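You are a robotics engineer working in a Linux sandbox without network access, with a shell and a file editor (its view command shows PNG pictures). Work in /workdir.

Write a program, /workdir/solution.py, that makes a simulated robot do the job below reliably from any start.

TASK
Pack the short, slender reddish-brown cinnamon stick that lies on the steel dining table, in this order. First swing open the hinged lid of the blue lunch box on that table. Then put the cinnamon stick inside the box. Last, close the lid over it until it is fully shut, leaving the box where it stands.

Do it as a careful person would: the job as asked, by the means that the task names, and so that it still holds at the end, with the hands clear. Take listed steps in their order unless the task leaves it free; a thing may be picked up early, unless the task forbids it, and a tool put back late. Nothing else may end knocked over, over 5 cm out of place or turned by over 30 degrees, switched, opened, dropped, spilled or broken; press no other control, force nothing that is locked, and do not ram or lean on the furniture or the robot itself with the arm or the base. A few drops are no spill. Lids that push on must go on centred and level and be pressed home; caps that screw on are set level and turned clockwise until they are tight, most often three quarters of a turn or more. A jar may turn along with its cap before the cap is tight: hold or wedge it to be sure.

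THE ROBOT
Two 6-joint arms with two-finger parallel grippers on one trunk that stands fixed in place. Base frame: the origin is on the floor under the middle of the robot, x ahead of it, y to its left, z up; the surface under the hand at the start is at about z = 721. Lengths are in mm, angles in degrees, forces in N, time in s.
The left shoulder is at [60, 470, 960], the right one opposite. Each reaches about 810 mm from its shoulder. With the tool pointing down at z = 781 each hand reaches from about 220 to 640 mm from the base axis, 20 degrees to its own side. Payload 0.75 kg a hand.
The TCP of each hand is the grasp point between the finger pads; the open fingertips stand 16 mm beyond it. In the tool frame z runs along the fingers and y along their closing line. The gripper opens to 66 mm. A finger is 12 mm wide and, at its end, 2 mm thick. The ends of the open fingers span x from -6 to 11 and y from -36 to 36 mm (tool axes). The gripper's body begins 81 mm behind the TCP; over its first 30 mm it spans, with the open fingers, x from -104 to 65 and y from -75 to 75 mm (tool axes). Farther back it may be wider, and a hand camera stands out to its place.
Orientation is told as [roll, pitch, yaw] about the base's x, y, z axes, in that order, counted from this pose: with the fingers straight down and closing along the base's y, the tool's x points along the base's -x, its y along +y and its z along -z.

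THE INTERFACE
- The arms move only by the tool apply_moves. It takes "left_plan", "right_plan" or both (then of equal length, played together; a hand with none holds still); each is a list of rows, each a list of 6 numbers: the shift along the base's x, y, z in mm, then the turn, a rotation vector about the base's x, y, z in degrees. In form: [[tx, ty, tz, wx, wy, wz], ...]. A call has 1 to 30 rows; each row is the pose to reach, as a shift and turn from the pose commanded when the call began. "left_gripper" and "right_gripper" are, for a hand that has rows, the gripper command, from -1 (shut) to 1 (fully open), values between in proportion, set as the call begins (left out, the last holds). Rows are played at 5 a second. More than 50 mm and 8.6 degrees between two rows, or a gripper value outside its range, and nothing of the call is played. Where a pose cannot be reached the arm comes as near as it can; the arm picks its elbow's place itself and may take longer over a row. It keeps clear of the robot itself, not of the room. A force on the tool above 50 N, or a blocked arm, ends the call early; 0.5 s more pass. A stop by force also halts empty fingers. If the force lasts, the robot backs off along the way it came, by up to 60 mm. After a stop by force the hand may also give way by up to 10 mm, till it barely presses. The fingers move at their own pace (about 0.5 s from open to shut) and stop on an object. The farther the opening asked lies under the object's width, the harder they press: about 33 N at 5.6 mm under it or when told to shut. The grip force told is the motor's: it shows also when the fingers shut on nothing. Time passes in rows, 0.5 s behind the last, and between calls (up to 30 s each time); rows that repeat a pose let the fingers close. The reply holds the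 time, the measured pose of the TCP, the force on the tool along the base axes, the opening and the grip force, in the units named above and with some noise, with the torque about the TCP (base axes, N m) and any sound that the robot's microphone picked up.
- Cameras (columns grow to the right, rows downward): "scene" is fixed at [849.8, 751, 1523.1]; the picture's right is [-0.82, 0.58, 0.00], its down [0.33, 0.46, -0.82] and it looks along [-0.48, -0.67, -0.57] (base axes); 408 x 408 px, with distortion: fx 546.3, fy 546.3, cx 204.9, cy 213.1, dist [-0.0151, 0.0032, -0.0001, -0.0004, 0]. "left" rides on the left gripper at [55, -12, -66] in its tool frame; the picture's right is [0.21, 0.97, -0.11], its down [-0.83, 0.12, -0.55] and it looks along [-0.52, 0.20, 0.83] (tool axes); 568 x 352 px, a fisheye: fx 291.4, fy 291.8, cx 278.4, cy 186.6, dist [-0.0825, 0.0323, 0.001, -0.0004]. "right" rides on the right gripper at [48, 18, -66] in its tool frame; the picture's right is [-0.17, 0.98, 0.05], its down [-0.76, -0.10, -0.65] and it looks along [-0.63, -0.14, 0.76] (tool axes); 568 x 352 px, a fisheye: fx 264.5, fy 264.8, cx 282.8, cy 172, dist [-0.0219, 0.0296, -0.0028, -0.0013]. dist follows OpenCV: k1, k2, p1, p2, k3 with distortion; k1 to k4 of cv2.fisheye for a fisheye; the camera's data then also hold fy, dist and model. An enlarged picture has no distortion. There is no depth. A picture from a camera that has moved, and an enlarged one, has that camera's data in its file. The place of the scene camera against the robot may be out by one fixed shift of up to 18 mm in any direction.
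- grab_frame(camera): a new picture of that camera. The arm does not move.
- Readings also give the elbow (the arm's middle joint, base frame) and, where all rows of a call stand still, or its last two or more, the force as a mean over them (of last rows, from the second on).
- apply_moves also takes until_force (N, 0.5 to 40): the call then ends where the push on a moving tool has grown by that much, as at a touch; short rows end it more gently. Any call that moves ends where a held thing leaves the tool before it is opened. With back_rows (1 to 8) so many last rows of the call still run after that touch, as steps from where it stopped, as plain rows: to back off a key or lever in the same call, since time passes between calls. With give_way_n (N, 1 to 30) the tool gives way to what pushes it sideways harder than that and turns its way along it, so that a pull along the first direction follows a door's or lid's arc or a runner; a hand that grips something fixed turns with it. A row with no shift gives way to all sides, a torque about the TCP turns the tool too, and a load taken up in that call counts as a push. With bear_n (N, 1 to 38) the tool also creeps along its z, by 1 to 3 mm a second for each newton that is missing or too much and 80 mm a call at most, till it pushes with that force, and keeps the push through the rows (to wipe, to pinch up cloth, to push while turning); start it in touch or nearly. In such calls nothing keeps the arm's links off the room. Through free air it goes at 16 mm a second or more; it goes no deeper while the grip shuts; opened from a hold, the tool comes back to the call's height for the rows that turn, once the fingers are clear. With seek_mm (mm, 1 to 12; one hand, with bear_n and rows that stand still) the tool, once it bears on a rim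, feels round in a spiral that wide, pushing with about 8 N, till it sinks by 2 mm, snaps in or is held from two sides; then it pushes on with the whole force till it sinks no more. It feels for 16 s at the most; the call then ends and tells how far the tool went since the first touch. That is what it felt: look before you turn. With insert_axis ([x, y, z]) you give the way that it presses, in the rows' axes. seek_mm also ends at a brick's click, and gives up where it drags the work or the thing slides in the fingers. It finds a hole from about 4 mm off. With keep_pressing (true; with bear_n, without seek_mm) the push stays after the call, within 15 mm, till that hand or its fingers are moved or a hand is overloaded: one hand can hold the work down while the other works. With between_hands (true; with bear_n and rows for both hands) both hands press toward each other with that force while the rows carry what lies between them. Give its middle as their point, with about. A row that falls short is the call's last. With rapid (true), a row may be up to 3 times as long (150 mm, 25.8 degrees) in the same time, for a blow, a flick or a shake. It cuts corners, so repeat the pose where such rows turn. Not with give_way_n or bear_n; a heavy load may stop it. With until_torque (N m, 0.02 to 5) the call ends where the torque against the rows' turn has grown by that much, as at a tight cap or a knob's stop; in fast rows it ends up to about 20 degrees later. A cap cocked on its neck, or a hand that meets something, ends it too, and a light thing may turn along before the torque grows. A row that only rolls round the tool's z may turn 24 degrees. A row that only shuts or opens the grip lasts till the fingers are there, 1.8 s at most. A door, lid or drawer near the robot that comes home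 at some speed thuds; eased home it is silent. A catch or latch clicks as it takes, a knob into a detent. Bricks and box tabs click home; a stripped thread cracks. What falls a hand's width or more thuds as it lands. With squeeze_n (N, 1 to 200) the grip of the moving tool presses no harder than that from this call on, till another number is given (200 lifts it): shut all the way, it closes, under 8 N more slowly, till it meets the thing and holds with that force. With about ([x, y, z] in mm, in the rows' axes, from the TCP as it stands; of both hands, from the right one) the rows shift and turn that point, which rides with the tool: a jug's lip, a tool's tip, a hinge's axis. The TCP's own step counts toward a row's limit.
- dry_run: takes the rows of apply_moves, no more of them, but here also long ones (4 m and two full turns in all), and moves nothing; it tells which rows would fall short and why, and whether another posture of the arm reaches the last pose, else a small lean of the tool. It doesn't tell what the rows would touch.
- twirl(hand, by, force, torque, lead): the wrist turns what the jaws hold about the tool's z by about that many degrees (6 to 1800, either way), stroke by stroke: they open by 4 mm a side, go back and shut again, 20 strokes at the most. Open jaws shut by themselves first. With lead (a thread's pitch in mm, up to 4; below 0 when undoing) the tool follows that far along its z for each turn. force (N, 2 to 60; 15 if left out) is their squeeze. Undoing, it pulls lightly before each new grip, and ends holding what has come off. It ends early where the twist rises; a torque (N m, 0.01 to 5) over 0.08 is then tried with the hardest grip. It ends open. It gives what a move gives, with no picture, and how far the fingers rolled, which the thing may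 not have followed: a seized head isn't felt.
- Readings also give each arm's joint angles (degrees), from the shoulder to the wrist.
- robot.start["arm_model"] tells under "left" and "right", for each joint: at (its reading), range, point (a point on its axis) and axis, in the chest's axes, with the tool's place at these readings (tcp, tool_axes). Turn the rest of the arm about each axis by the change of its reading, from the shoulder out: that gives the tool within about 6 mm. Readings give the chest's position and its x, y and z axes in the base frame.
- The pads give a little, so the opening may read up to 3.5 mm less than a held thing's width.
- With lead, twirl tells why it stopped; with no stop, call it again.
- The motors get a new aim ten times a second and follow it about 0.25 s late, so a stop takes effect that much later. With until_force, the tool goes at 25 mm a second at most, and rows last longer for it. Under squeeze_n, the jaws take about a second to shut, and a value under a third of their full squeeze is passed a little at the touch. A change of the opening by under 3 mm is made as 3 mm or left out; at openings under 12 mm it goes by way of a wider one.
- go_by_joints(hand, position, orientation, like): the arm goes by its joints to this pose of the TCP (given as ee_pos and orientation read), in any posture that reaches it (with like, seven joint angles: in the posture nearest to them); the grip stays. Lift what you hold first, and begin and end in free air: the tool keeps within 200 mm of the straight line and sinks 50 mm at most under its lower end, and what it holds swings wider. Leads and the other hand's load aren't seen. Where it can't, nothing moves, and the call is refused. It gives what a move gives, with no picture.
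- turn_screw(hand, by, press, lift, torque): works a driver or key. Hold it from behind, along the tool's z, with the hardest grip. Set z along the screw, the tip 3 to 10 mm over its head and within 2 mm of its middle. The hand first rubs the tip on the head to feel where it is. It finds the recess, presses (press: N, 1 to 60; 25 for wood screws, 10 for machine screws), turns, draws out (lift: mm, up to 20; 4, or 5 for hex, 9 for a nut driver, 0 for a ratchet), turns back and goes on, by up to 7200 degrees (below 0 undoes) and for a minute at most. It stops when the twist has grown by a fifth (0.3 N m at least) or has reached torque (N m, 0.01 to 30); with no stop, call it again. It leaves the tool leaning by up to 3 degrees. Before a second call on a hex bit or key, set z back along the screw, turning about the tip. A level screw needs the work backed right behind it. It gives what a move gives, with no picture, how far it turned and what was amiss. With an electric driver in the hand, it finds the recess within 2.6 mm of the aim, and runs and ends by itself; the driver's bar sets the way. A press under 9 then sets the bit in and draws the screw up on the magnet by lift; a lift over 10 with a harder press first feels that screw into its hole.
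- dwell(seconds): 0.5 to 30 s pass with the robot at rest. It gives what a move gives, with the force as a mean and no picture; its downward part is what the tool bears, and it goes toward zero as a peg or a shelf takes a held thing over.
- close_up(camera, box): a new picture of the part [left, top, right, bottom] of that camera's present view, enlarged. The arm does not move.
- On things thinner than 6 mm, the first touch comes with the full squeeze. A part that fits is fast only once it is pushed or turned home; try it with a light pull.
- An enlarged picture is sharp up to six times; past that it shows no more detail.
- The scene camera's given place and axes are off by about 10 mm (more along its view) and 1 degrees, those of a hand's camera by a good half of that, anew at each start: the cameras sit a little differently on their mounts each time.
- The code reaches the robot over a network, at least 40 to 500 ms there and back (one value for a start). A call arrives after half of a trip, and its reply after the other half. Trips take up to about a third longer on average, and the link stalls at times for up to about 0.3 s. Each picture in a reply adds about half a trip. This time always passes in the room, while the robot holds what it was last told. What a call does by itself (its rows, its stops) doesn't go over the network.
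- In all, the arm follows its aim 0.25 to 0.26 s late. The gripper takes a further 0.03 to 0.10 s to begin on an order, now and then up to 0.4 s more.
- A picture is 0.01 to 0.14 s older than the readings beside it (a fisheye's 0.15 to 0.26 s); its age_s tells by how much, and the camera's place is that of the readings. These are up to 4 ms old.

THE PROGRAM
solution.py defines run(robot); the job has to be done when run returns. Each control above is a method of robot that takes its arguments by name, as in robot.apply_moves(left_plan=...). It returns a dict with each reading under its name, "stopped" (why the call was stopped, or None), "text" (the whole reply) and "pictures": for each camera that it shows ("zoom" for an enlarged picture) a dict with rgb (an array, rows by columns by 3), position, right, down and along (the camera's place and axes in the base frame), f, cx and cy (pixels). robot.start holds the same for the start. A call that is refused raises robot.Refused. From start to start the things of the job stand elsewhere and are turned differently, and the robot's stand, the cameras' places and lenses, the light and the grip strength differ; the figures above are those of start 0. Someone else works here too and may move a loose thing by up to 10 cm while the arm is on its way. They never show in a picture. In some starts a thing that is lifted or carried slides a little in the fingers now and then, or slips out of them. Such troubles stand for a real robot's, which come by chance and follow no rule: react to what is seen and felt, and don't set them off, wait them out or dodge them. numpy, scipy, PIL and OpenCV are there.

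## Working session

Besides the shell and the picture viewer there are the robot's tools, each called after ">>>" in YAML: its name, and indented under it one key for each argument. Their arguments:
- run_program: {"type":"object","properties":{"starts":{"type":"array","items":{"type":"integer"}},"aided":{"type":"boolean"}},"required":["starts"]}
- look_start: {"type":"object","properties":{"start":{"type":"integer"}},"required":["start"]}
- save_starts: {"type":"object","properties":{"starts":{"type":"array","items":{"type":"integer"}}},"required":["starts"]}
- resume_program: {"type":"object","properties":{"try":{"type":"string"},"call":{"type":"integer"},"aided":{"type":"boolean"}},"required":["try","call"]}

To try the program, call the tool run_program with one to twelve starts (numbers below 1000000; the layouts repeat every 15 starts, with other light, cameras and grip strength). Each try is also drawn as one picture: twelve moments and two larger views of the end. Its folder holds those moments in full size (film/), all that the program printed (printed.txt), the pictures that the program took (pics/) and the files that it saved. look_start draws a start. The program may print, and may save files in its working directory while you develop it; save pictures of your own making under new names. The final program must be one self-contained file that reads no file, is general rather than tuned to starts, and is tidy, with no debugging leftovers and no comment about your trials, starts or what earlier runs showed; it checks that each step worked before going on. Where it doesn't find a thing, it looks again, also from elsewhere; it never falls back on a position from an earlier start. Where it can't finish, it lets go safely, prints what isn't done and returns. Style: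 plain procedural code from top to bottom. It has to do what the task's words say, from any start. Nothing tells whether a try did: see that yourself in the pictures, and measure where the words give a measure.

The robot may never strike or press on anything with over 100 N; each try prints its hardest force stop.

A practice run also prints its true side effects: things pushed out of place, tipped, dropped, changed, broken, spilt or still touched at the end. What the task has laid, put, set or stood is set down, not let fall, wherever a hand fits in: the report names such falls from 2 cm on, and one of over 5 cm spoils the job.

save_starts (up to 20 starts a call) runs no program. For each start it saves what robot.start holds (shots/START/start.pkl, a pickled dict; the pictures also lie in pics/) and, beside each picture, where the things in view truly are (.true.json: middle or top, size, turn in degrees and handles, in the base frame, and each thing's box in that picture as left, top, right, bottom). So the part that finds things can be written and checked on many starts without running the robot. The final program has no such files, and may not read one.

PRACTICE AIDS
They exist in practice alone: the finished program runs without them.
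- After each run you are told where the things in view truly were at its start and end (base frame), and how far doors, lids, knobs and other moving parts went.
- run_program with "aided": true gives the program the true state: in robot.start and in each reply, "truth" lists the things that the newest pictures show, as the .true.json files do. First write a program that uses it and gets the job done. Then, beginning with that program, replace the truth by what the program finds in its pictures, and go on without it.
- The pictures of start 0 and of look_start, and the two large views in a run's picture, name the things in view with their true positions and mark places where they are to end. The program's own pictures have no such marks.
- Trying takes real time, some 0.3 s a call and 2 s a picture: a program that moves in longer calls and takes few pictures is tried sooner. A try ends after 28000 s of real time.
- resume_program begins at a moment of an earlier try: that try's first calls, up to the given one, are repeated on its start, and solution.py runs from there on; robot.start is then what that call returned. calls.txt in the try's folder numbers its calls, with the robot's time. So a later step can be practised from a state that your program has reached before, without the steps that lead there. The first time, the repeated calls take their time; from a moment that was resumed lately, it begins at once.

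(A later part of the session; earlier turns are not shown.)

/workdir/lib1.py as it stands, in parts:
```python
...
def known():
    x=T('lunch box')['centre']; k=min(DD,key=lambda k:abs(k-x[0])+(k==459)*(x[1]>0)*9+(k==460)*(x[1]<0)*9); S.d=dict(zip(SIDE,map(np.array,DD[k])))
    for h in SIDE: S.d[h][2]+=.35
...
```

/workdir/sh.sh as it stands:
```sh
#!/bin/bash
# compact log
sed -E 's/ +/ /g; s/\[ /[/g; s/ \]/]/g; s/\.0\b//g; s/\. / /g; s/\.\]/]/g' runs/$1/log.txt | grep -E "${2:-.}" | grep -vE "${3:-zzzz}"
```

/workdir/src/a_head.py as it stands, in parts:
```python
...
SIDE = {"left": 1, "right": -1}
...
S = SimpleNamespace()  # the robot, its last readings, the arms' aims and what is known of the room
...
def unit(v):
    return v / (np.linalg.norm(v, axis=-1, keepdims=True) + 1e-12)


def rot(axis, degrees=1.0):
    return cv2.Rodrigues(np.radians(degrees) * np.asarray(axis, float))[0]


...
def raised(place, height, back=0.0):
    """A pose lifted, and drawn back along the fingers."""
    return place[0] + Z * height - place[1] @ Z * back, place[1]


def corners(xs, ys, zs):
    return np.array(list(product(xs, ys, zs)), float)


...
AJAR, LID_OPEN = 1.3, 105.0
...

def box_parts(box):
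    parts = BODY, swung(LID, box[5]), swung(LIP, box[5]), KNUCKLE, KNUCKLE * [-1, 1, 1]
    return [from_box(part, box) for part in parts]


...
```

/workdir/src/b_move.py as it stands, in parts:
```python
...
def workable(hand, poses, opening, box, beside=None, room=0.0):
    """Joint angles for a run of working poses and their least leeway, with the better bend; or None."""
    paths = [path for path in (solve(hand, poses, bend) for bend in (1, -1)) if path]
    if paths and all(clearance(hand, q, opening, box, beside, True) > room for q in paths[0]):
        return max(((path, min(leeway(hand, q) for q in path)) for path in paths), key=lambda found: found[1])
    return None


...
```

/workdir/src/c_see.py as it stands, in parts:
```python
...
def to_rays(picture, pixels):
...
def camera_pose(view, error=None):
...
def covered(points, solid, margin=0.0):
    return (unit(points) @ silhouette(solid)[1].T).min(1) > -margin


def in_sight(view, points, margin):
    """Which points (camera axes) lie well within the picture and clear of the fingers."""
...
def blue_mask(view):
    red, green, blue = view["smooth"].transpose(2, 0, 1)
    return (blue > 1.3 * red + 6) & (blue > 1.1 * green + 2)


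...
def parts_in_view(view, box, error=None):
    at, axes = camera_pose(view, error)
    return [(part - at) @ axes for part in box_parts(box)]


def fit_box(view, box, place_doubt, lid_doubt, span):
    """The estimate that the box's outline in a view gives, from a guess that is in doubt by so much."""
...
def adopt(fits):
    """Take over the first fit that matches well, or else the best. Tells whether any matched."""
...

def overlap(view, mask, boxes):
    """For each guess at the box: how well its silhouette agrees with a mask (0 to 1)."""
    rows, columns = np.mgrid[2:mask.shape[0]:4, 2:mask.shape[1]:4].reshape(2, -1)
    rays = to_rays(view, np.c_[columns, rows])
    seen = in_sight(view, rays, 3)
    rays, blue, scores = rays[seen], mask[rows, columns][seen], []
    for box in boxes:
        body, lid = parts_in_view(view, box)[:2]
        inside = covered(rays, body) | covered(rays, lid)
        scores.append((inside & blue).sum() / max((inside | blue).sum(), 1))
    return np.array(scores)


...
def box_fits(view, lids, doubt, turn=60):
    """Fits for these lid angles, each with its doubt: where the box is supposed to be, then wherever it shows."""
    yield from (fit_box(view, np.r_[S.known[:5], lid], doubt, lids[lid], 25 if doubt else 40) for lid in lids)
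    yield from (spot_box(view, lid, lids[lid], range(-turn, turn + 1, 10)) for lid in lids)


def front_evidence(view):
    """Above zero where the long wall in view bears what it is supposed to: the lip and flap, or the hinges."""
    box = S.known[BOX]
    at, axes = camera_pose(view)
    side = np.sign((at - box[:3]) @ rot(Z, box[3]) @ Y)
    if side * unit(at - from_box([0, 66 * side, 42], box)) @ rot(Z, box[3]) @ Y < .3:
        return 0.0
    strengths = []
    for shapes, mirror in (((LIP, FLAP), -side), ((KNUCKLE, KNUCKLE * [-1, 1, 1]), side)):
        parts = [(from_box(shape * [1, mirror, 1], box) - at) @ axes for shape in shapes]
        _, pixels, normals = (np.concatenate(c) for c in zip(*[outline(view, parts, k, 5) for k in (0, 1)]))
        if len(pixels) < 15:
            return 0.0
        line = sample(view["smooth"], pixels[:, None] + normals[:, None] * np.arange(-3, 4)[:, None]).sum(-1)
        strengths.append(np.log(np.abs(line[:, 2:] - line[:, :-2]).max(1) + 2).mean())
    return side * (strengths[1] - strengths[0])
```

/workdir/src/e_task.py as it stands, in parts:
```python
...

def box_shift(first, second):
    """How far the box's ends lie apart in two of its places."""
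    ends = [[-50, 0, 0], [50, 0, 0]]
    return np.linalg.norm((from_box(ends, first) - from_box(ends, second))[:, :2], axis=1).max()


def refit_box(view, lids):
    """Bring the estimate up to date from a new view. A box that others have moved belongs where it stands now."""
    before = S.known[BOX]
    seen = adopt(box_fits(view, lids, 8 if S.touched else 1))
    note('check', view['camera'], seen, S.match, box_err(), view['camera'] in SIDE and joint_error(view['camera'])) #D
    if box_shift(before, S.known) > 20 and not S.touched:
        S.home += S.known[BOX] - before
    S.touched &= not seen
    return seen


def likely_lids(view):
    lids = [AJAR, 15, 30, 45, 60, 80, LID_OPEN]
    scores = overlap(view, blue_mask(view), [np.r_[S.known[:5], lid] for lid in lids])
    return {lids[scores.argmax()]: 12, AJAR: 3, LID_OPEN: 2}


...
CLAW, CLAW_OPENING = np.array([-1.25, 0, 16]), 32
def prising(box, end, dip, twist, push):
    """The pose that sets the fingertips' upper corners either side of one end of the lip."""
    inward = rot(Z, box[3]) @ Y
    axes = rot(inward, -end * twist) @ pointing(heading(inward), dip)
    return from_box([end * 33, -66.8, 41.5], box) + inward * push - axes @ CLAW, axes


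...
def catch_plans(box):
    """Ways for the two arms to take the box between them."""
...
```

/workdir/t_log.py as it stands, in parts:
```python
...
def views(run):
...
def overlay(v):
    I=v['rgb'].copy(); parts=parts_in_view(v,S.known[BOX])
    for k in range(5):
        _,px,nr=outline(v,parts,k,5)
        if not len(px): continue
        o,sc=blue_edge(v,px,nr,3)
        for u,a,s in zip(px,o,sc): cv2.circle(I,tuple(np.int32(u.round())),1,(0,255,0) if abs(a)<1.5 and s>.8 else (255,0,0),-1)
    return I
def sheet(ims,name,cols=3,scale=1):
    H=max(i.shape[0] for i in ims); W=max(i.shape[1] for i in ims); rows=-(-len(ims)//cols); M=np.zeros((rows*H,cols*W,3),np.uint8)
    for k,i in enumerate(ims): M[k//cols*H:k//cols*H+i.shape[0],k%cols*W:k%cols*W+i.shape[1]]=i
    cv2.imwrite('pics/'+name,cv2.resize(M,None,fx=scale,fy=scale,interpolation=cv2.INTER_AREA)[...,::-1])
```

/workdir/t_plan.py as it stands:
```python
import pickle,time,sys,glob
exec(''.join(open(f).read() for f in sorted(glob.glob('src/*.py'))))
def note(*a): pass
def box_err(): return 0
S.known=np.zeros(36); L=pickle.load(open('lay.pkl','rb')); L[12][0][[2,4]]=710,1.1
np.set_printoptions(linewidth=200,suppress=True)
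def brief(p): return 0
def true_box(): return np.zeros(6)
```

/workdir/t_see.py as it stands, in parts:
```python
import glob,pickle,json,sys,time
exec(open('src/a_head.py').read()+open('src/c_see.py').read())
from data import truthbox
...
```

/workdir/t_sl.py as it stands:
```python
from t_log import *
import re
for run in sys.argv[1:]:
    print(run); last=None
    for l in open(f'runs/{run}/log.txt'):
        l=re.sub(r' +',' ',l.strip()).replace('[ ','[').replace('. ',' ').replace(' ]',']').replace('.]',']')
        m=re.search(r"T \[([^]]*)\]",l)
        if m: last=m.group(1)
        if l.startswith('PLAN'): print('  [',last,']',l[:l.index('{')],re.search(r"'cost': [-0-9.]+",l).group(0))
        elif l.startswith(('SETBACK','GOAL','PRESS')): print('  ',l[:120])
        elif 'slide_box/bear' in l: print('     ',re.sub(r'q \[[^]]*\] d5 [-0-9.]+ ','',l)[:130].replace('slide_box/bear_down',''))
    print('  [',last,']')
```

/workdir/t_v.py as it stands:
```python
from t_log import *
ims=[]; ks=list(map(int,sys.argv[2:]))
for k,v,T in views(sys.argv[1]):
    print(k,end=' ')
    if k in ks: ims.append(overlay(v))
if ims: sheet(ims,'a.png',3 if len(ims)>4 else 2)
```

```bash
cd /workdir && python3 t_sl.py 046_start106 046_start111 | cut -c1-110; ./sh.sh 046_start106 "^check|^fit|^scene|^seat|votes" | cut -c1-150 | head -14; echo; ./sh.sh 046_start112 "^check|SETB|slide_box/b" | cut -c1-150 | tail -6; echo;  ./sh.sh 046_start119 "^fit|^scene|^seat|votes|SETB" | cut -c1-170
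```

```text
046_start106
  [ 508 -65 -178 -0 ] PLAN the lid's top 29  'cost': -29.0
      #31  r [552 -80 813] e [-0.6 -1 5] F [-18 -13 13] 0.0 21.9 T [527 -49 -175 -0] 0
      #32  r [555 -77 813] e [2.1 0.6 5.4] F [-20 -16 5] 0.0 21.8 T [530 -46 -175 -0] 0
  [ 530 -46 -175 -0 ] PLAN the lid's top 22  'cost': -21.0
      #43  r [574 -62 813] e [1.4 0.1 6.2] F [-5 -4 13] 0.0 22.1 T [551 -30 -172 -0] 0
      #44  r [574 -61 813] e [2.9 0.7 6.4] F [-11 -8 2] 0.0 21.8 T [552 -29 -172 -0] 0
  [ 552 -30 -172 -0 ] PLAN the lid's top 11  'cost': -17.0
      #55  r [594 -44 813] e [0.8 0.3 6.1] F [-17 -13 15] 0.0 21.8 T [572 -13 -169 -0] 0
      #56  r [594 -43 814] e [2 1.3 7.2] F [-20 -16 3] 0.0 21.4 T [572 -13 -169 -0] 0
  [ 572 -13 -169 -0 ] PLAN the lid's top 2  'cost': -3.0
      #69  r [611 -25 808] e [2.5 -1.5 7.9] F [-13 -8 14] 0.0 22.2 T [572 -13 -169 -0] 0
      #70  r [609 -22 809] e [3 -0.2 9.1] F [-2 -1 4] 0.0 22.1 T [572 -13 -169 -0] 0
  [ 572 -13 -169 -0 ] PLAN the lid's top 2  'cost': -3.0
      #82  l [611 0 808] e [2.8 0.7 9.8] F [17 -12 2] 0.0 21.6 T [572 -13 -169 -0] 0
      #83  l [608 0 808] e [3.4 1.6 9.7] F [-1 0 0] 0.0 21.9 T [572 -13 -169 -0] 0
  [ 572 -13 -169 -0 ] PLAN the lid's top 3  'cost': -3.0
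      #93  r [614 -27 812] e [0.8 -0.3 6.6] F [-20 -16 12] 0.0 19.8 T [593 2 -166 -0] 0
      #94  r [615 -27 813] e [2.7 -0.4 7.4] F [2 2 2] 0.0 19.7 T [593 2 -166 -0] 0
  [ 593 2 -166 -0 ] PLAN the lid's top 1  'cost': 0.0
      #104  l [630 13 807] e [1.4 0.4 9] F [23 -16 2] 0.0 21.8 T [593 2 -166 -0] 0
      #105  l [630 13 806] e [2.1 0.6 8.7] F [4 -5 -2] 0.0 21.5 T [593 2 -166 -0] 0
   SETBACK open_lid no arm reaches the lid's top
  [ 593 2 -166 -0 ] PLAN the lid's top 1  'cost': 1.0
      #117  l [631 12 805] e [1.6 -0.7 8.6] F [22 -15 5] 0.0 22.0 T [593 2 -166 -0] 0
      #118  l [630 14 805] e [2.9 0.1 8.6] F [-15 13 1] 0.0 21.8 T [593 2 -166 -0] 0
   SETBACK open_lid no arm reaches the lid's top
  [ 593 2 -166 -0 ] PLAN the lid's top 1  'cost': 0.0
      #130  l [631 12 805] e [2.1 -0.5 9.1] F [19 -15 4] 0.0 20.6 T [593 2 -166 -0] 0
      #131  l [629 13 805] e [1.6 -0.7 9.1] F [3 -1 0] 0.0 20.6 T [593 2 -166 -0] 0
   SETBACK open_lid no arm reaches the lid's top
   SETBACK open_lid no arm reaches the lid's top
  [ 593 2 -166 -0 ] PLAN the lid's top 1  'cost': 4.0
      #147  l [631 11 804] e [1.9 -1.7 8.8] F [20 -13 3] 0.0 22.2 T [593 2 -166 -0] 0
      #148  l [630 15 804] e [2.6 0 8.5] F [8 -5 -1] 0.0 22.2 T [593 2 -166 -0] 0
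  [ 593 2 -166 -0 ]
046_start111
  [ 349 107 -87 -0 ] PLAN the lid's top 120  'cost': -42.0
      #40  l [380 102 809] e [-9 -6.1 4] F [-18 13 16] 0.0 24.2 T [376 100 -87 -0] 0
      #41  l [394 108 809] e [-4.2 -6.2 4.4] F [-8 4 9] 0.0 24.0 T [389 105 -87 -0] 0
  [ 389 105 -87 -0 ] PLAN the catch 5  'cost': 46.0
  [ 395 105 -93 2.5 ] PLAN the lid's rim 275  'cost': 21.0
  [ 402 106 -93 105 ] PLAN the stick 2  'cost': 13.0
  [ 402 106 -93 105 ] PLAN the lid's rim 54  'cost': 11.0
  [ 402 106 -93 2.5 ] PLAN the lid's top 136  'cost': -42.0
   PRESS 4
  [ 402 106 -93 -0 ] PLAN the lid's top 113  'cost': -42.0
      #204  l [360 126 809] e [4.8 2.1 4.9] F [15 -12 2] 0.0 24.0 T [388 110 -88 -0] 0
      #205  l [355 123 809] e [4 1.1 4.8] F [13 -11 0] 0.0 23.9 T [387 109 -88 -0] 0
  [ 387 110 -88 -0 ] PLAN the lid's top 118  'cost': -42.0
      #214  l [356 115 808] e [7.3 2.1 4.3] F [14 -12 3] 0.0 24.1 T [382 110 -87 -0] 0
      #215  l [346 112 808] e [5.3 1.4 4.6] F [9 -11 -1] 0.0 24.3 T [381 110 -87 -0] 0
  [ 381 110 -87 -0 ] PLAN the lid's top 122  'cost': -42.0
      #224  l [359 117 808] e [5.9 3.4 4.2] F [15 -12 4] 0.0 24.3 T [376 110 -87 -0] 0
      #225  l [350 110 807] e [2.4 0.2 4] F [11 -12 0] 0.0 23.6 T [376 110 -87 -0] 0
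  [ 375 110 -87 -0 ] PLAN the lid's top 124  'cost': -42.0
      #233  l [364 111 808] e [5.5 1.1 4.3] F [16 -12 5] 0.0 22.6 T [373 110 -87 -0] 0
      #234  l [354 108 808] e [1.5 -0.2 4.4] F [12 -12 0] 0.0 22.0 T [371 109 -87 -0] 0
  [ 371 109 -87 -0 ] PLAN the lid's top 126  'cost': -42.0
      #243  l [355 105 808] e [5.7 2.4 4.2] F [14 -13 3] 0.0 24.2 T [369 109 -87 -0] 0
      #244  l [346 101 808] e [2.3 0.9 4.3] F [2 0 -3] 0.0 24.0 T [368 109 -87 -0] 0
  [ 368 109 -87 -0 ]
scene [5.9 11.9 -3.4 -179.4 0 -0]
seat left [-9.8 -0.4 2.1 0.3 -0.1 -0.7]
seat right [-2.2 -4.7 -6.1 0.1 0.6 -0.5]
votes [-0.5 0 0 -1.8 0 0]
fit ['left', 'left', 'left', 'right', 'right', 'right'] [8.1 -6.7 0.7 -0.5 -1.4 -0] [0.3 -0.1 -0.1 1.2 -3.7 -0.8] [-0.4 -0.1 0.1 -1.2 -0.5 -3.1]
check left True 0.99 [8.2 -6.8 0.9 -0.5 -1.4 0] [0.3 -0.1 -0.1 1.4 -3.7 -0.8]
check right True 0.99 [9 -6.5 1.3 -0.5 -1.4 -0] [-0.4 -0.2 0.2 -1 -0.5 -3]
check left True 0.96 [8.5 -4.9 1.2 -0.6 -1.3 -0.1] [0.3 -0.1 -0.1 1.2 -3.6 -0.8]
check right True 0.93 [9.6 -5.4 1.7 -0.5 -1.4 -0] [-0.3 -0.2 0.2 -1 -0.5 -2.9]
check left True 0.9 [8.1 -4.5 1.6 -0.8 -1.4 -0.1] [0.3 -0.2 0 1 -3.7 -0.7]
check right True 0.98 [8.8 -5.2 1.6 -0.7 -1.4 0] [-0.3 -0.2 0.2 -1 -0.6 -2.9]
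check left True 0.92 [9.5 -5 1.5 -1 -1.4 -0.3] [0.3 -0.2 0.1 0.9 -3.7 -0.7]
check right True 0.97 [7.8 -6 2.2 -1.2 -1.4 0] [-0.2 -0.2 0 -1.1 -0.4 -2.9]
check left True 0.93 [11.4 -4.4 1.5 -0.9 -1.4 -0.2] [0.2 -0.3 0.2 0.7 -4.2 -0.7]

SETBACK straighten_box the box has been moved
check left True 0.95 [-2.6 -2.9 -1.9 0.1 -0.7 -0.3] [-0.9 0.3 -0.4 3.6 1.1 1.5]
check left True 0.98 [-3.5 -4.2 -1.6 0.3 -0.8 -0.5] [-1 0.3 -0.4 3.6 0.9 1.5]
#180 slide_box/bear_down l [421 210 813] e [-0.1 -4.2 4] q [34 31 95 3 56 -121] d5 -0.55 F [12 -12 3] 0 25.9 T [467 207 -63 -0] 0 heard: click
#181 slide_box/bear_down l [422 217 813] e [1.4 -1.7 4.2] q [34 31 95 2 56 -121] d5 -0.55 F [11 -8 0] 0 25.9 T [467 212 -63 -0] 0 
check left True 0.97 [-1.7 -5.1 -1.6 -0.9 -0.8 0.4] [-0.9 0.3 -0.5 3.6 0.9 1.5]

scene [103 172 -3 -157 2 0]
seat left [-6.9 -1.2 2.3 0.4 0 0.1]
seat right [-5.9 -2.4 3.2 -0.4 0 -0.1]
votes [0.4 -0.4 -0.2]
fit ['left', 'left', 'left'] [15.8 9.2 2.2 0 -2.7 -0] [0 0.1 -0.3 -1.9 -1.9 -0.1] [0 0 0 0 0 0]
SETBACK survey the lunch box was not seen plainly
scene [-33.2 -11.3 1.6 1 -1.3 -0.2]
SETBACK survey row 1 steps farther than a row can; nothing moved
scene [-30.8 -8.2 1.3 1.1 -0.9 -0.2]
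seat left [-7.1 -1.3 2.6 0.5 0 0.1]
seat right [-6 -2.6 3.6 -0.5 0 -0.1]
votes [0.5 0 0 1.3 0 0]
fit ['left', 'left', 'left', 'right', 'right', 'right'] [-4.1 -5.3 2.4 -0.4 -2.2 -0.1] [1.6 0.2 -0.5 -1.8 -2.2 0.7] [-1.1 0.2 -0.2 0.2 2.5 1.4]
```

```bash
cd /workdir && ./sh.sh 046_start112 "." | sed -E 's/q \[[^]]*\] d5 [-0-9.]+ //g' | cut -c1-130 | tail -38 | head -28; echo;  ./sh.sh 046_start119 | grep -B6 -A2 "row 1 steps" | cut -c1-170; python3 t_v.py 046_start119 3 4 5 6 7 8 9 10 11 12 13 14 15 16 17 18 19 20 21 22 23 24 25 26 27 28
```

```text
#156 settle/glide l [564 269 932] e [1.5 -1 1.2] F [4 -1 6] 66 T [478 148 -58 105] 0 
#157 settle/glide l [562 271 925] e [-0 0.7 -5.3] F [26 -5 0] 66 T [478 148 -58 105] 0 
#158 settle/glide l [562 270 930] e [-0.1 -0.5 -0.5] F [0 0 -8] 66 T [478 148 -58 105] 0 
#159 lower_lid/swing_lid l [560 252 894] e [-1.3 0.4 5] F [1 0 5] 66 T [478 148 -58 105] 0 
#160 lower_lid/swing_lid l [513 222 896] e [1.4 -0.1 -2.4] F [19 -9 -2] 47.1 T [478 148 -58 87.6] 0 
#161 lower_lid/swing_lid l [464 196 885] e [-0.8 1.3 2.1] F [4 -3 4] 49.9 T [478 148 -58 55.1] 0 
#162 lower_lid/swing_lid l [429 172 850] e [1.5 -0.4 3.7] F [-6 12 3] 53 T [478 148 -58 31] 0 
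#163 lower_lid/swing_lid l [407 162 820] e [-0.6 1.2 1.5] F [-3 11 5] 53 T [478 148 -58 14.7] 0 
#164 lower_lid/swing_lid l [394 154 809] e [0.8 0.8 -0.5] F [-3 15 7] 53 T [476 148 -58 8] 0 
#165 lower_lid/swing_lid l [373 142 814] e [-0.1 1.8 -1.4] F [-4 14 6] 53 T [456 142 -54 9.9] 0 
#166 swing_lid/glide l [342 122 838] e [-0.1 -1 -2.8] F [1 1 -10] 53 T [444 137 -52 2.5] 0 
#167 gaze/travel l [366 58 883] e [-0.8 -2.2 0.4] F [-11 28 0] 66 T [444 137 -52 2.5] 0 
check left True 0.69 [50.4 11.3 -1.9 2.4 -0.7 -5] [-0.9 -0.2 -0.7 1.7 1.9 1.9]
LID -2.47 2.5
PLAN the lid's top 88 {'cost': -42, 'hand': 'left', 'start': [41, 33, 75, -4, 69, 53]}
#169 approach/travel l [452 146 884] e [-1.3 -0.7 -4] F [18 -16 -1] 66 T [444 137 -52 2.5] 0 
check left True 0.98 [-2.1 -1.4 -1.9 -0.2 -0.7 -2.3] [-0.9 0.5 -0.3 3.1 0.9 1.6]
SETBACK straighten_box the box has been moved
#171 let_go/grip l [450 142 876] e [0 -0.1 -0] F [17 -17 -1] 66 T [444 137 -52 2.5] 0 
#172 let_go/grip r [329 -341 1060] e [0.2 -0.1 -0.7] F [12 5 6] 66 T [444 137 -52 2.5] 0 
#173 gaze/travel l [338 55 892] e [2.1 2 5.8] F [-8 20 0] 66 T [444 137 -52 2.5] 0 
check left True 0.95 [-2.6 -2.9 -1.9 0.1 -0.7 -0.3] [-0.9 0.3 -0.4 3.6 1.1 1.5]
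LID 2.24 2.5
PLAN the lid's top 91 {'cost': -42, 'hand': 'left', 'start': [42, 29, 81, 5, 70, -91]}
#175 approach/travel l [387 118 879] e [-0.6 -1 -3.8] F [13 -16 -3] 66 T [444 137 -52 2.5] 0 
#176 approach/travel l [403 134 890] e [-0.3 0.2 1.3] F [16 -16 -1] 66 T [444 137 -52 2.5] 0 
check left True 0.98 [-3.5 -4.2 -1.6 0.3 -0.8 -0.5] [-1 0.3 -0.4 3.6 0.9 1.5]
#178 slide_box/glide l [400 130 842] e [-0.4 0.5 3.4] F [2 -1 6] 0 25.4 T [444 137 -52 2.5] 0 

#22 let_go/grip r [426 -17 914] e [0.2 0.3 0] q [56 54 32 -16 92 -56] d5 0.01 F [3 7 4] 65.9 T [347 -172 157 -0] 0 
#23 park/travel r [332 -337 1071] e [2.5 3 10.7] q [27 -10 99 -1 92 27] d5 1.51 F [11 7 5] 65.9 T [347 -172 157 -0] 0 
scene [-33.2 -11.3 1.6 1 -1.3 -0.2]
#27 gaze/travel l [354 -69 856] e [-4.6 4.6 -12.7] q [53 51 54 32 65 -69] d5 0.07 F [-14 20 2] 65.9 T [347 -172 157 -0] 0 
#29 gaze/travel l [234 -132 886] e [2.9 -0 -1.5] q [79 56 35 -16 79 48] d5 -1.85 F [-4 33 -3] 65.9 T [347 -172 157 -0] 0 
#31 gaze/travel l [280 -140 898] e [-13 2.3 -16.7] q [75 66 14 -15 87 -70] d5 30.44 F [-2 9 -1] 65.9 T [347 -172 157 -0] 0 left hand out of reach, approached as far as th
SETBACK survey row 1 steps farther than a row can; nothing moved
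#32 let_go/grip r [333 -338 1071] e [0.1 -0.2 0] q [27 -10 99 -1 92 27] d5 -0.04 F [8 5 3] 65.9 T [347 -172 157 -0] 0 
#33 park/travel l [344 322 1085] e [3 -4.5 23.5] q [29 -7 93 -1 97 25] d5 1.93 F [12 -7 4] 65.9 T [347 -172 157 -0] 0 
3 4 Traceback (most recent call last):
  File "/workdir/t_v.py", line 5, in <module>
    if k in ks: ims.append(overlay(v))
                           ~~~~~~~^^^
  File "/workdir/t_log.py", line 23, in overlay
    I=v['rgb'].copy(); parts=parts_in_view(v,S.known[BOX])
                             ~~~~~~~~~~~~~^^^^^^^^^^^^^^^^
  File "<string>", line 624, in parts_in_view
  File "<string>", line 502, in camera_pose
  File "<string>", line 491, in mount
KeyError: 'left'
```

View /workdir/pics/a.png

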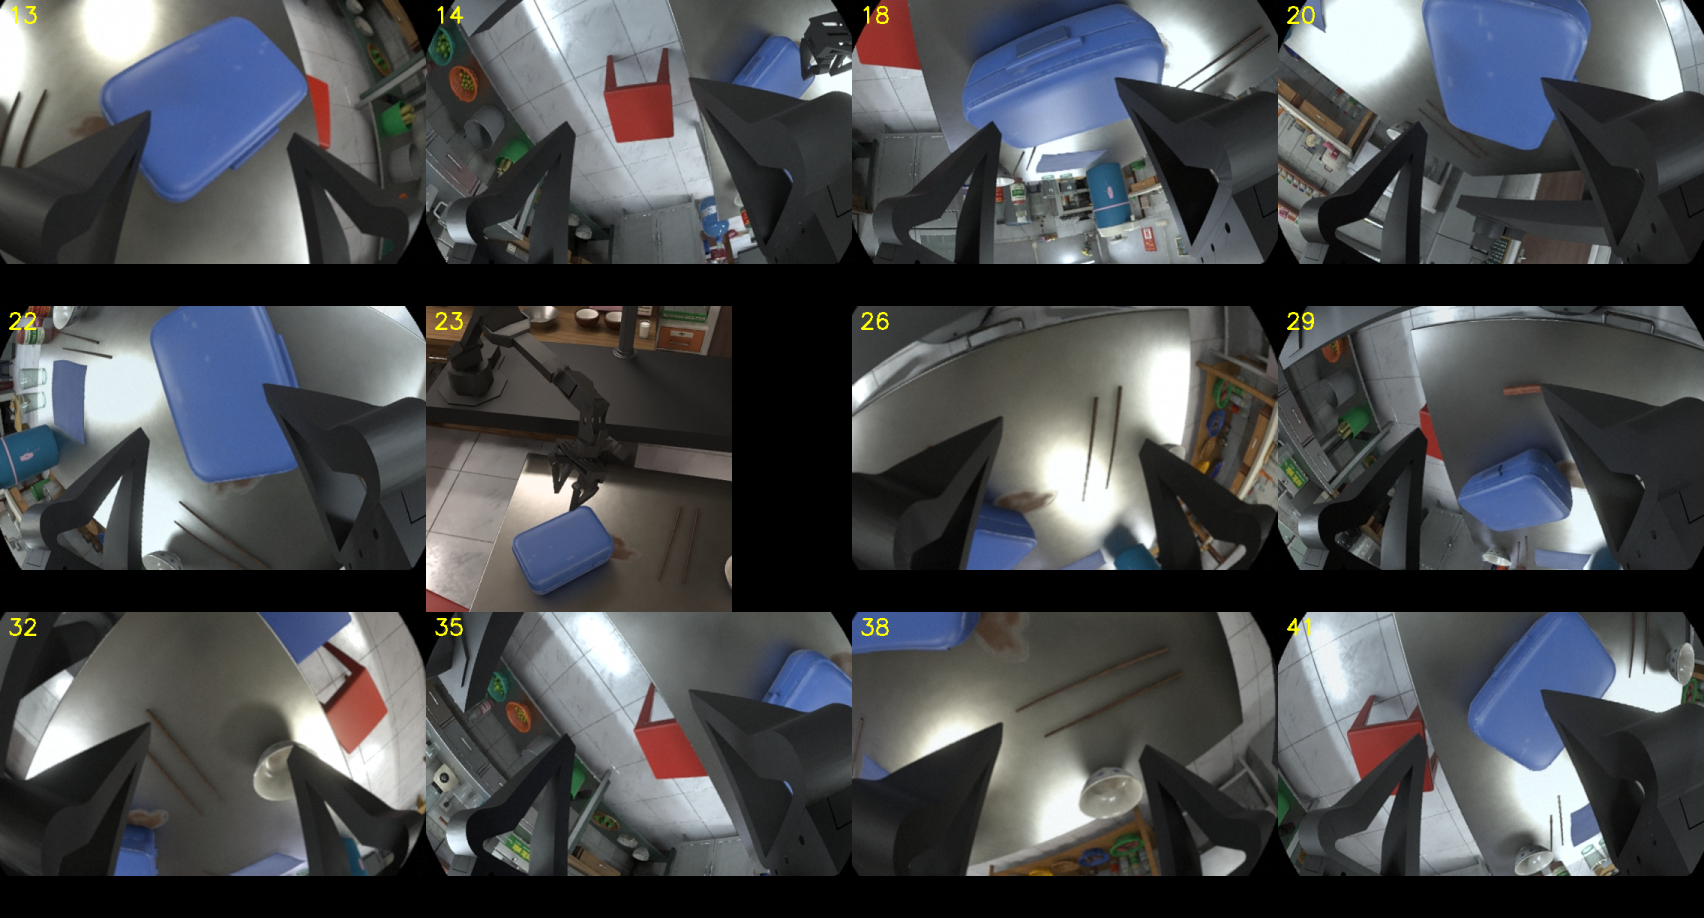

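```bash
cd /workdir && python3 - <<'E'
from t_log import *
ims=[]
for k,v,T in views('046_start119'):
    if v['camera']=='scene' and k<26:
        I=v['rgb'].copy(); ims.append(overlay(v)); 
        if k==3: I[blue_mask(v)]=255; ims.append(I)
for k,v,T in views('046_start112'):
    if k==168:
        lids=likely_lids(v); print(lids); K=S.known.copy()
        for f in list(box_fits(v,lids,8)):
            if f:
                print(f.match,f.known[:6].round(1)); S.known=f.known; print('  iou',overlap(v,blue_mask(v),[f.known[:6]]))
                if f.match>.5: ims.append(overlay(v))
            else: print(None)
sheet(ims,'a.png',3)
E
```

```text
{1.3: 3, 105.0: 2}
0.6886792452830188 [494.4 148.3 719.1 310.4   1.1  -2.5]
  iou [0.63009973]
0.27111111111111114 [463.6 137.1 718.  305.6   1.1 105. ]
  iou [0.46312427]
0.20754716981132076 [428.6 132.5 718.3 283.7   1.1   3.4]
  iou [0.74393875]
None
```

View /workdir/pics/a.png

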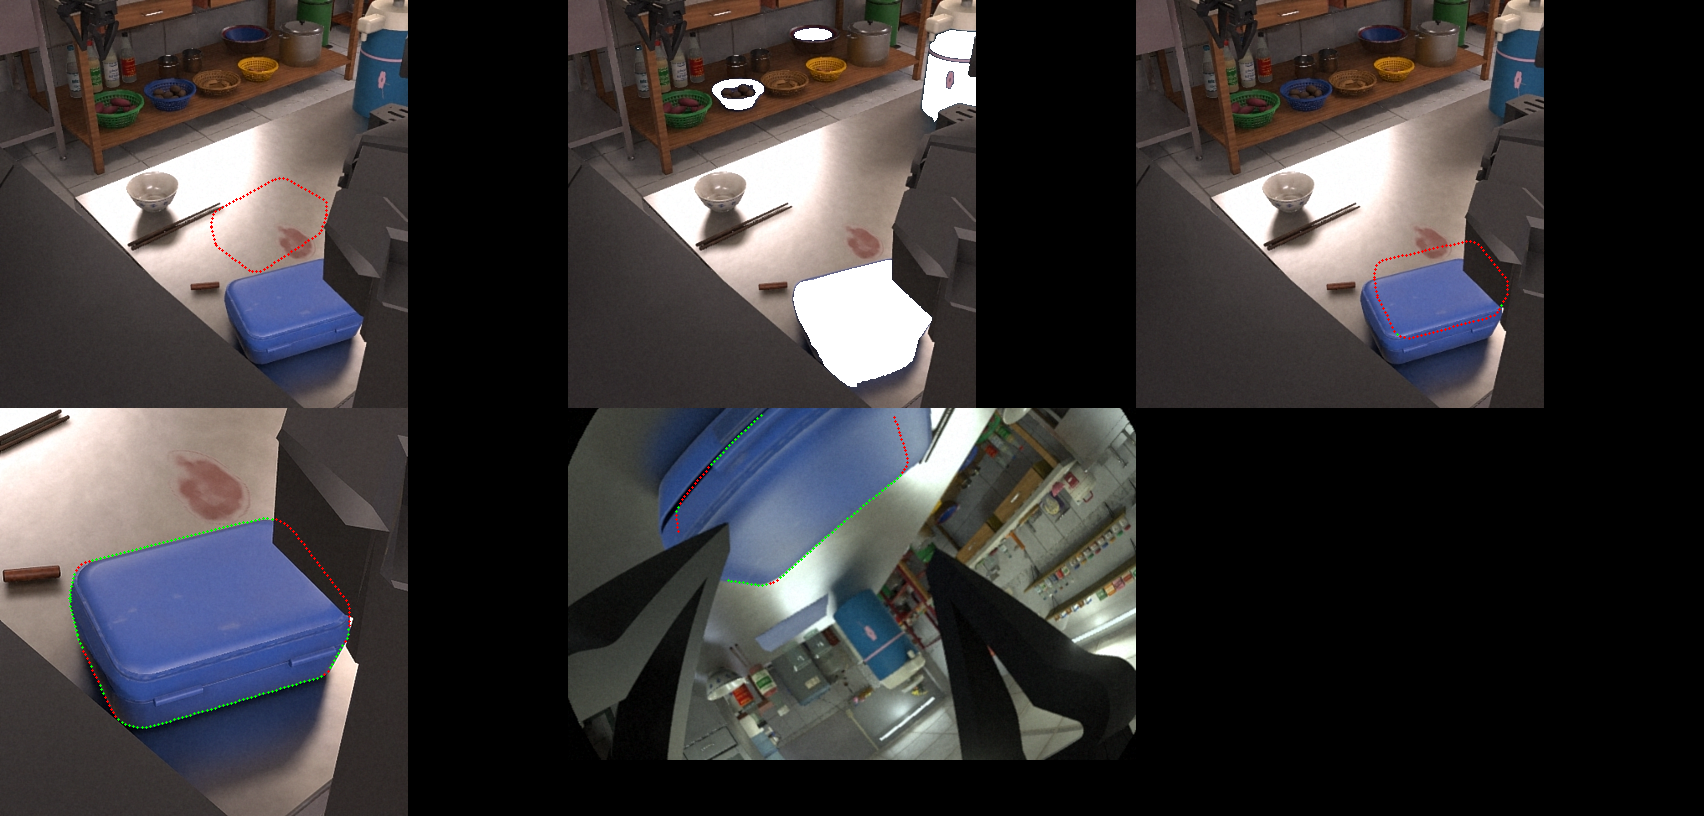

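```bash
cd /workdir && python3 - <<'E'
s=open('src/c_see.py').read()
a=s.index('def overlap'); b=s.index('def front_evidence')
s=s[:a]+'''def likeness(view, mask):
    """A function that tells how well the silhouette of a guess at the box agrees with a mask (0 to 1)."""
    rows, columns = np.mgrid[3:mask.shape[0]:6, 3:mask.shape[1]:6].reshape(2, -1)
    rays = to_rays(view, np.c_[columns, rows])
    seen = in_sight(view, rays, 3)
    rays, blue = rays[seen], mask[rows, columns][seen]

    def score(box):
        body, lid = parts_in_view(view, box)[:2]
        inside = covered(rays, body) | covered(rays, lid)
        return (inside & blue).sum() / max((inside | blue).sum(), 1)

    return score


def spot_box(view, lid, turn):
    """Guesses at the box from the blue patches of a whole view. It may be turned by so much either way."""
    count, labels, stats, middles = cv2.connectedComponentsWithStats(
        cv2.morphologyEx(blue_mask(view).astype(np.uint8), cv2.MORPH_OPEN, np.ones((3, 3))))
    at, axes = camera_pose(view)
    moves, found = corners(*[(0, -1, 1)] * 3) @ (np.eye(6)[[0, 1, 3]] * [[1], [1], [.5]]), []
    for k in [k for k in range(1, count) if stats[k, cv2.CC_STAT_AREA] > 900]:
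        ray = axes @ to_rays(view, middles[k:k + 1])[0]
        x, y, _ = at + ray * (S.known[2] + 35 + lid / 3 - at[2]) / min(ray[2], -.05)
        if not (150 < x < 760 and abs(y) < 500):
            continue
        score = likeness(view, labels == k)
        for yaw in S.known[3] + np.arange(-turn, turn + 1, 30):
            box = np.array([x, y, S.known[2], yaw, S.known[4], lid])
            for step in (24, 24, 12, 12, 6, 3):
                box = max(box + step * moves, key=score)
            if score(box) > .5 and all(box_shift(box, other) > 8 for _, other in found):
                found.append((score(box), box))
    return [box for _, box in sorted(found, key=lambda guess: -guess[0])]


def box_fits(view, lids, doubt, turn=30):
    """Fits for these lid angles, each with its doubt: where the box is supposed to be, then wherever it shows.

    Its reflection in the table makes the box seem nearer than it is."""
    for lid in lids:
        yield fit_box(view, np.r_[S.known[:5], lid], doubt, lids[lid], 25 if doubt else 40)
    for lid in lids:
        for box, farther in product(spot_box(view, lid, turn), (0, 15, 30)):
            away = np.r_[unit(box[:2] - camera_pose(view)[0][:2]), 0, 0, 0, 0]
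            yield fit_box(view, box + farther * away, 40, lids[lid], 15 if view["camera"] == "scene" else 25)


'''+s[b:]
open('src/c_see.py','w').write(s)
s=open('src/e_task.py').read()
a=s.index('def box_shift'); b=s.index('def refit_box')
f=s[a:b]; s=s[:a]+s[b:]
s=s.replace('''    lids = [AJAR, 15, 30, 45, 60, 80, LID_OPEN]
    scores = overlap(view, blue_mask(view), [np.r_[S.known[:5], lid] for lid in lids])
    return {lids[scores.argmax()]: 12, AJAR: 3, LID_OPEN: 2}''','''    score = likeness(view, blue_mask(view))
    best = max((AJAR, 15, 30, 45, 60, 80, LID_OPEN), key=lambda lid: score(np.r_[S.known[:5], lid]))
    return {best: 12, AJAR: 3, LID_OPEN: 2}''')
open('src/e_task.py','w').write(s)
s=open('src/a_head.py').read()
s=s.replace("def box_parts",f.replace("How far the box's ends lie apart in two of its places.","How far two places of the box lie apart; a turn counts too.")+"def box_parts")
open('src/a_head.py','w').write(s)
E
cat > t_rf.py <<'E'
from t_log import *
rng=np.random.default_rng(0); ims=[]; R=[]; t0=time.time()
for run in sorted(glob.glob('runs/'+sys.argv[1]+'*')):
    for k,v,T in views(run[5:]):
        if v['camera'] not in SIDE or not hasattr(S,'home') or k<30 or 'lunch box' not in T: continue
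        lid=T['lunch box lid']['now']; K,P=S.known.copy(),S.spread.copy()
        f=fit_box(v,np.r_[K[:5],lid],8,1,25)
        if not f or f.match<.75: continue
        ref=f.known[:6]; a=rng.uniform(0,360); S.known[:6]=ref+np.r_[rot(Z,a)@X*rng.uniform(20,70),rng.uniform(-20,20),0,0]
        ok=adopt(box_fits(v,{AJAR:3,LID_OPEN:2} if lid<5 else {LID_OPEN:2,AJAR:3} if lid>100 else {22:8,AJAR:3},8))
        e=box_shift(ref,S.known); R.append((f.match,S.match,e,S.known[5]-lid))
        if e>8 or not ok: print(run[5:],k,lid,'ref %.2f got %.2f err %.0f lid %.1f'%R[-1]); ims.append(overlay(v))
    if hasattr(S,'home'): del S.home
R=np.array(R); print(len(R),'views',(time.time()-t0)/len(R)); print(np.percentile(R[:,0],[1,5,25,50]))
if ims: sheet(ims[:12],sys.argv[2],4,.75)
E
(python3 t_rf.py 045 a.png > /tmp/a.txt & python3 t_rf.py 046 b.png > /tmp/b.txt; wait); cat /tmp/a.txt /tmp/b.txt
```

```text
045_start10 150 105.0 ref 0.86 got 0.82 err 49 lid -0.2
045_start14 50 -0.0 ref 0.98 got 0.50 err 69 lid 0.1
045_start14 81 2.6 ref 0.97 got 0.92 err 10 lid 1.2
045_start14 112 105.0 ref 0.85 got 0.88 err 9 lid -2.2
045_start4 47 -0.0 ref 0.93 got 0.94 err 12 lid 0.2
045_start4 79 -0.0 ref 0.95 got 0.96 err 9 lid -0.3
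045_start4 203 105.0 ref 0.76 got 0.68 err 8 lid -103.7
045_start4 260 105.0 ref 0.91 got 0.91 err 27 lid -0.5
045_start4 330 -0.0 ref 0.99 got 0.85 err 10 lid 1.3
045_start6 40 -0.0 ref 0.99 got 0.99 err 9 lid 0.4
045_start6 184 105.0 ref 0.86 got 0.82 err 8 lid -0.2
045_start6 242 105.0 ref 0.89 got 0.50 err 69 lid -0.6
045_start9 186 105.0 ref 0.85 got 0.89 err 12 lid -1.3
114 views 0.9454401626921537
[0.75134632 0.76696249 0.85863095 0.9412829 ]
046_start109 183 73.4 ref 0.92 got 0.50 err 72 lid 0.4
046_start111 32 -0.0 ref 0.98 got 0.96 err 9 lid -1.4
046_start111 49 -0.0 ref 0.96 got 0.82 err 16 lid 2.1
046_start111 92 2.5 ref 0.77 got 0.68 err 40 lid -5.0
046_start111 175 105.0 ref 0.85 got 0.50 err 29 lid 0.1
046_start115 30 -0.0 ref 1.00 got 0.50 err 48 lid 0.0
046_start115 35 -0.0 ref 0.96 got 0.84 err 31 lid 0.8
046_start117 32 -0.0 ref 0.97 got 0.62 err 52 lid -0.6
046_start117 224 -0.0 ref 0.99 got 0.50 err 79 lid 0.1
046_start119 135 105.0 ref 0.95 got 0.85 err 13 lid 0.0
046_start119 218 -0.0 ref 0.99 got 1.00 err 9 lid 0.3
148 views 0.932130436639528
[0.76608065 0.78574815 0.89740143 0.95520666]
```

```bash
cd /workdir && cat > t_map.py <<'E'
from t_plan import *
S.dice=np.random.default_rng(0); S.stick=None
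def why(box):
    if catch_plans(box): return '#'
    for front,end,dip in product(SIDE,(1,-1),(45,50,40,55)):
        poses=[prising(box,end,dip,*st) for st in ((28,-20),(28,3),(8,3),(-15,3))]
        if workable(front,[raised(poses[0],25,35),*poses],CLAW_OPENING,box,None,-4): return 'r'
    return '.'
yaws=list(map(int,sys.argv[1:]))
print('    '+' '.join('%-15d'%y for y in yaws))
for x in range(590,330,-30):
    print(x,' '.join(''.join(why(np.array([x,y,721,yaw,1.05,0.])) for y in range(210,-211,-30)) for yaw in yaws))
E
(python3 t_map.py -195 -180 -165 -150 > /tmp/a.txt & python3 t_map.py -135 -120 -105 -90 > /tmp/b.txt; wait); paste /tmp/a.txt /tmp/b.txt; ./sh.sh 046_start109 "lower_lid|LID|PLAN the lid's rim" | sed -E 's/q \[[^]]*\] d5 [-0-9.]+ //g' | cut -c1-150 | tail -20
```

```text
    -195            -180            -165            -150           	    -135            -120            -105            -90            
590 ............... rr#............ rr#######...... rrr########....	590 rrr#rrr#####... rrrrrr.###...rr rrrrrrrrr.rrrrr rrrrrrr.rrrrrrr
560 ............... r######........ r#########..... rr##########...	560 rr###rr#####... rrrrr#.r##r.rrr rrrrrrrrrrrrrrr rrrrrrrrrrrrrrr
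530 r#............. #########...... ############... r######.#####..	530 rr####..#####.r rrr####.r#rrrrr rrrrrrr##rrrrrr rrrrrrrrrrrrrrr
500 ######......... ##########..... ############... ########..####.	500 r######.#####rr rr######r###rrr rrrrr#####rrrrr rrrrrrrrrrrrrrr
470 ########....... ############... #############.. ###############	470 ##############r r############rr rrrr#######rrrr rrrrrrr#rrrrrrr
440 ##########..... #############.. ##############. ###############	440 ##########.###r #############rr rr#########rrrr rrrrr#####rrrrr
410 ###########.... ##############. ##########.#### ##########.####	410 ##########.###r #############rr r##########rrrr rrrr#######rrrr
380 ############... ############### ###########.### ##########.####	380 rr#####.....##r ..........###rr ##.rrr#####rrrr rrr#########rrr
350 #############.. ############### ############.## ########....r##	350 ............... ............... ............... ...............
LID 107.29 105
PLAN the lid's rim 23 {'hand': 'right', 'spot': (100, -25, 180), 'lower': 1, 'shut': (0, 30), 'wide': (20, -12), 'cost': 18}
#166 lower_lid/swing_lid r [625 -157 846] e [-1 -2 -1.1] F [-19 -6 6] 65.8 T [524 -36 -101 105] 0 
#167 lower_lid/swing_lid r [589 -142 856] e [2.2 1.5 -2.2] F [19 5 -9] 43.7 T [524 -36 -101 89.5] 0 
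#168 lower_lid/swing_lid r [543 -131 853] e [-2.3 -0 1.4] F [16 5 -10] 48.7 T [524 -36 -100 52.9] 0 
#169 lower_lid/swing_lid r [508 -122 826] e [-2.2 -1.8 -0.2] F [16 5 -11] 55 T [524 -36 -100 27.1] 0 
#170 lower_lid/swing_lid r [493 -122 808] e [-0.7 0.4 1.5] F [15 5 -11] 59 T [525 -35 -100 12.3] 0 
#171 lower_lid/swing_lid r [489 -131 802] e [0.7 0.1 0.4] F [14 6 -11] 59 T [524 -40 -99 7.2] 0 
#172 lower_lid/swing_lid r [484 -151 812] e [-0.1 0.9 1] F [14 6 -9] 58.8 T [518 -59 -98 13.6] 0 
LID 75 73.4
PLAN the lid's rim 20 {'hand': 'right', 'spot': (92.5, -58.5, 135), 'lower': 1, 'shut': (0, 30), 'wide': (0, -24), 'cost': 19}
#185 lower_lid/swing_lid r [644 -201 879] e [-0.9 -0.5 -0.6] F [-24 -8 0] 66 T [518 -101 -92 73.4] 0 
#186 lower_lid/swing_lid r [591 -193 888] e [0.8 1.4 -0] F [20 4 -5] 39.8 T [518 -101 -92 2.6] 0 
#187 lower_lid/swing_lid r [538 -188 876] e [0.4 -0.1 4.1] F [15 4 -6] 45.8 T [518 -101 -92 2.6] 0 
#188 lower_lid/swing_lid r [499 -184 838] e [-0.3 -1.8 1.9] F [3 0 3] 52.8 T [518 -101 -92 2.6] 0 
#189 lower_lid/swing_lid r [482 -183 826] e [5.1 3.7 13.6] F [8 3 10] 56.4 T [516 -103 -93 2.2] 0 
#190 lower_lid/swing_lid r [472 -187 822] e [6.3 6.3 16.7] F [10 6 21] 56.6 T [512 -109 -94 0.1] 0 heard: click
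#191 lower_lid/swing_lid r [452 -207 821] e [1.9 -0.2 6.7] F [12 10 12] 57.8 T [493 -132 -96 -0] 0 
LID 0.26 -0
LID -0.1 -0
```

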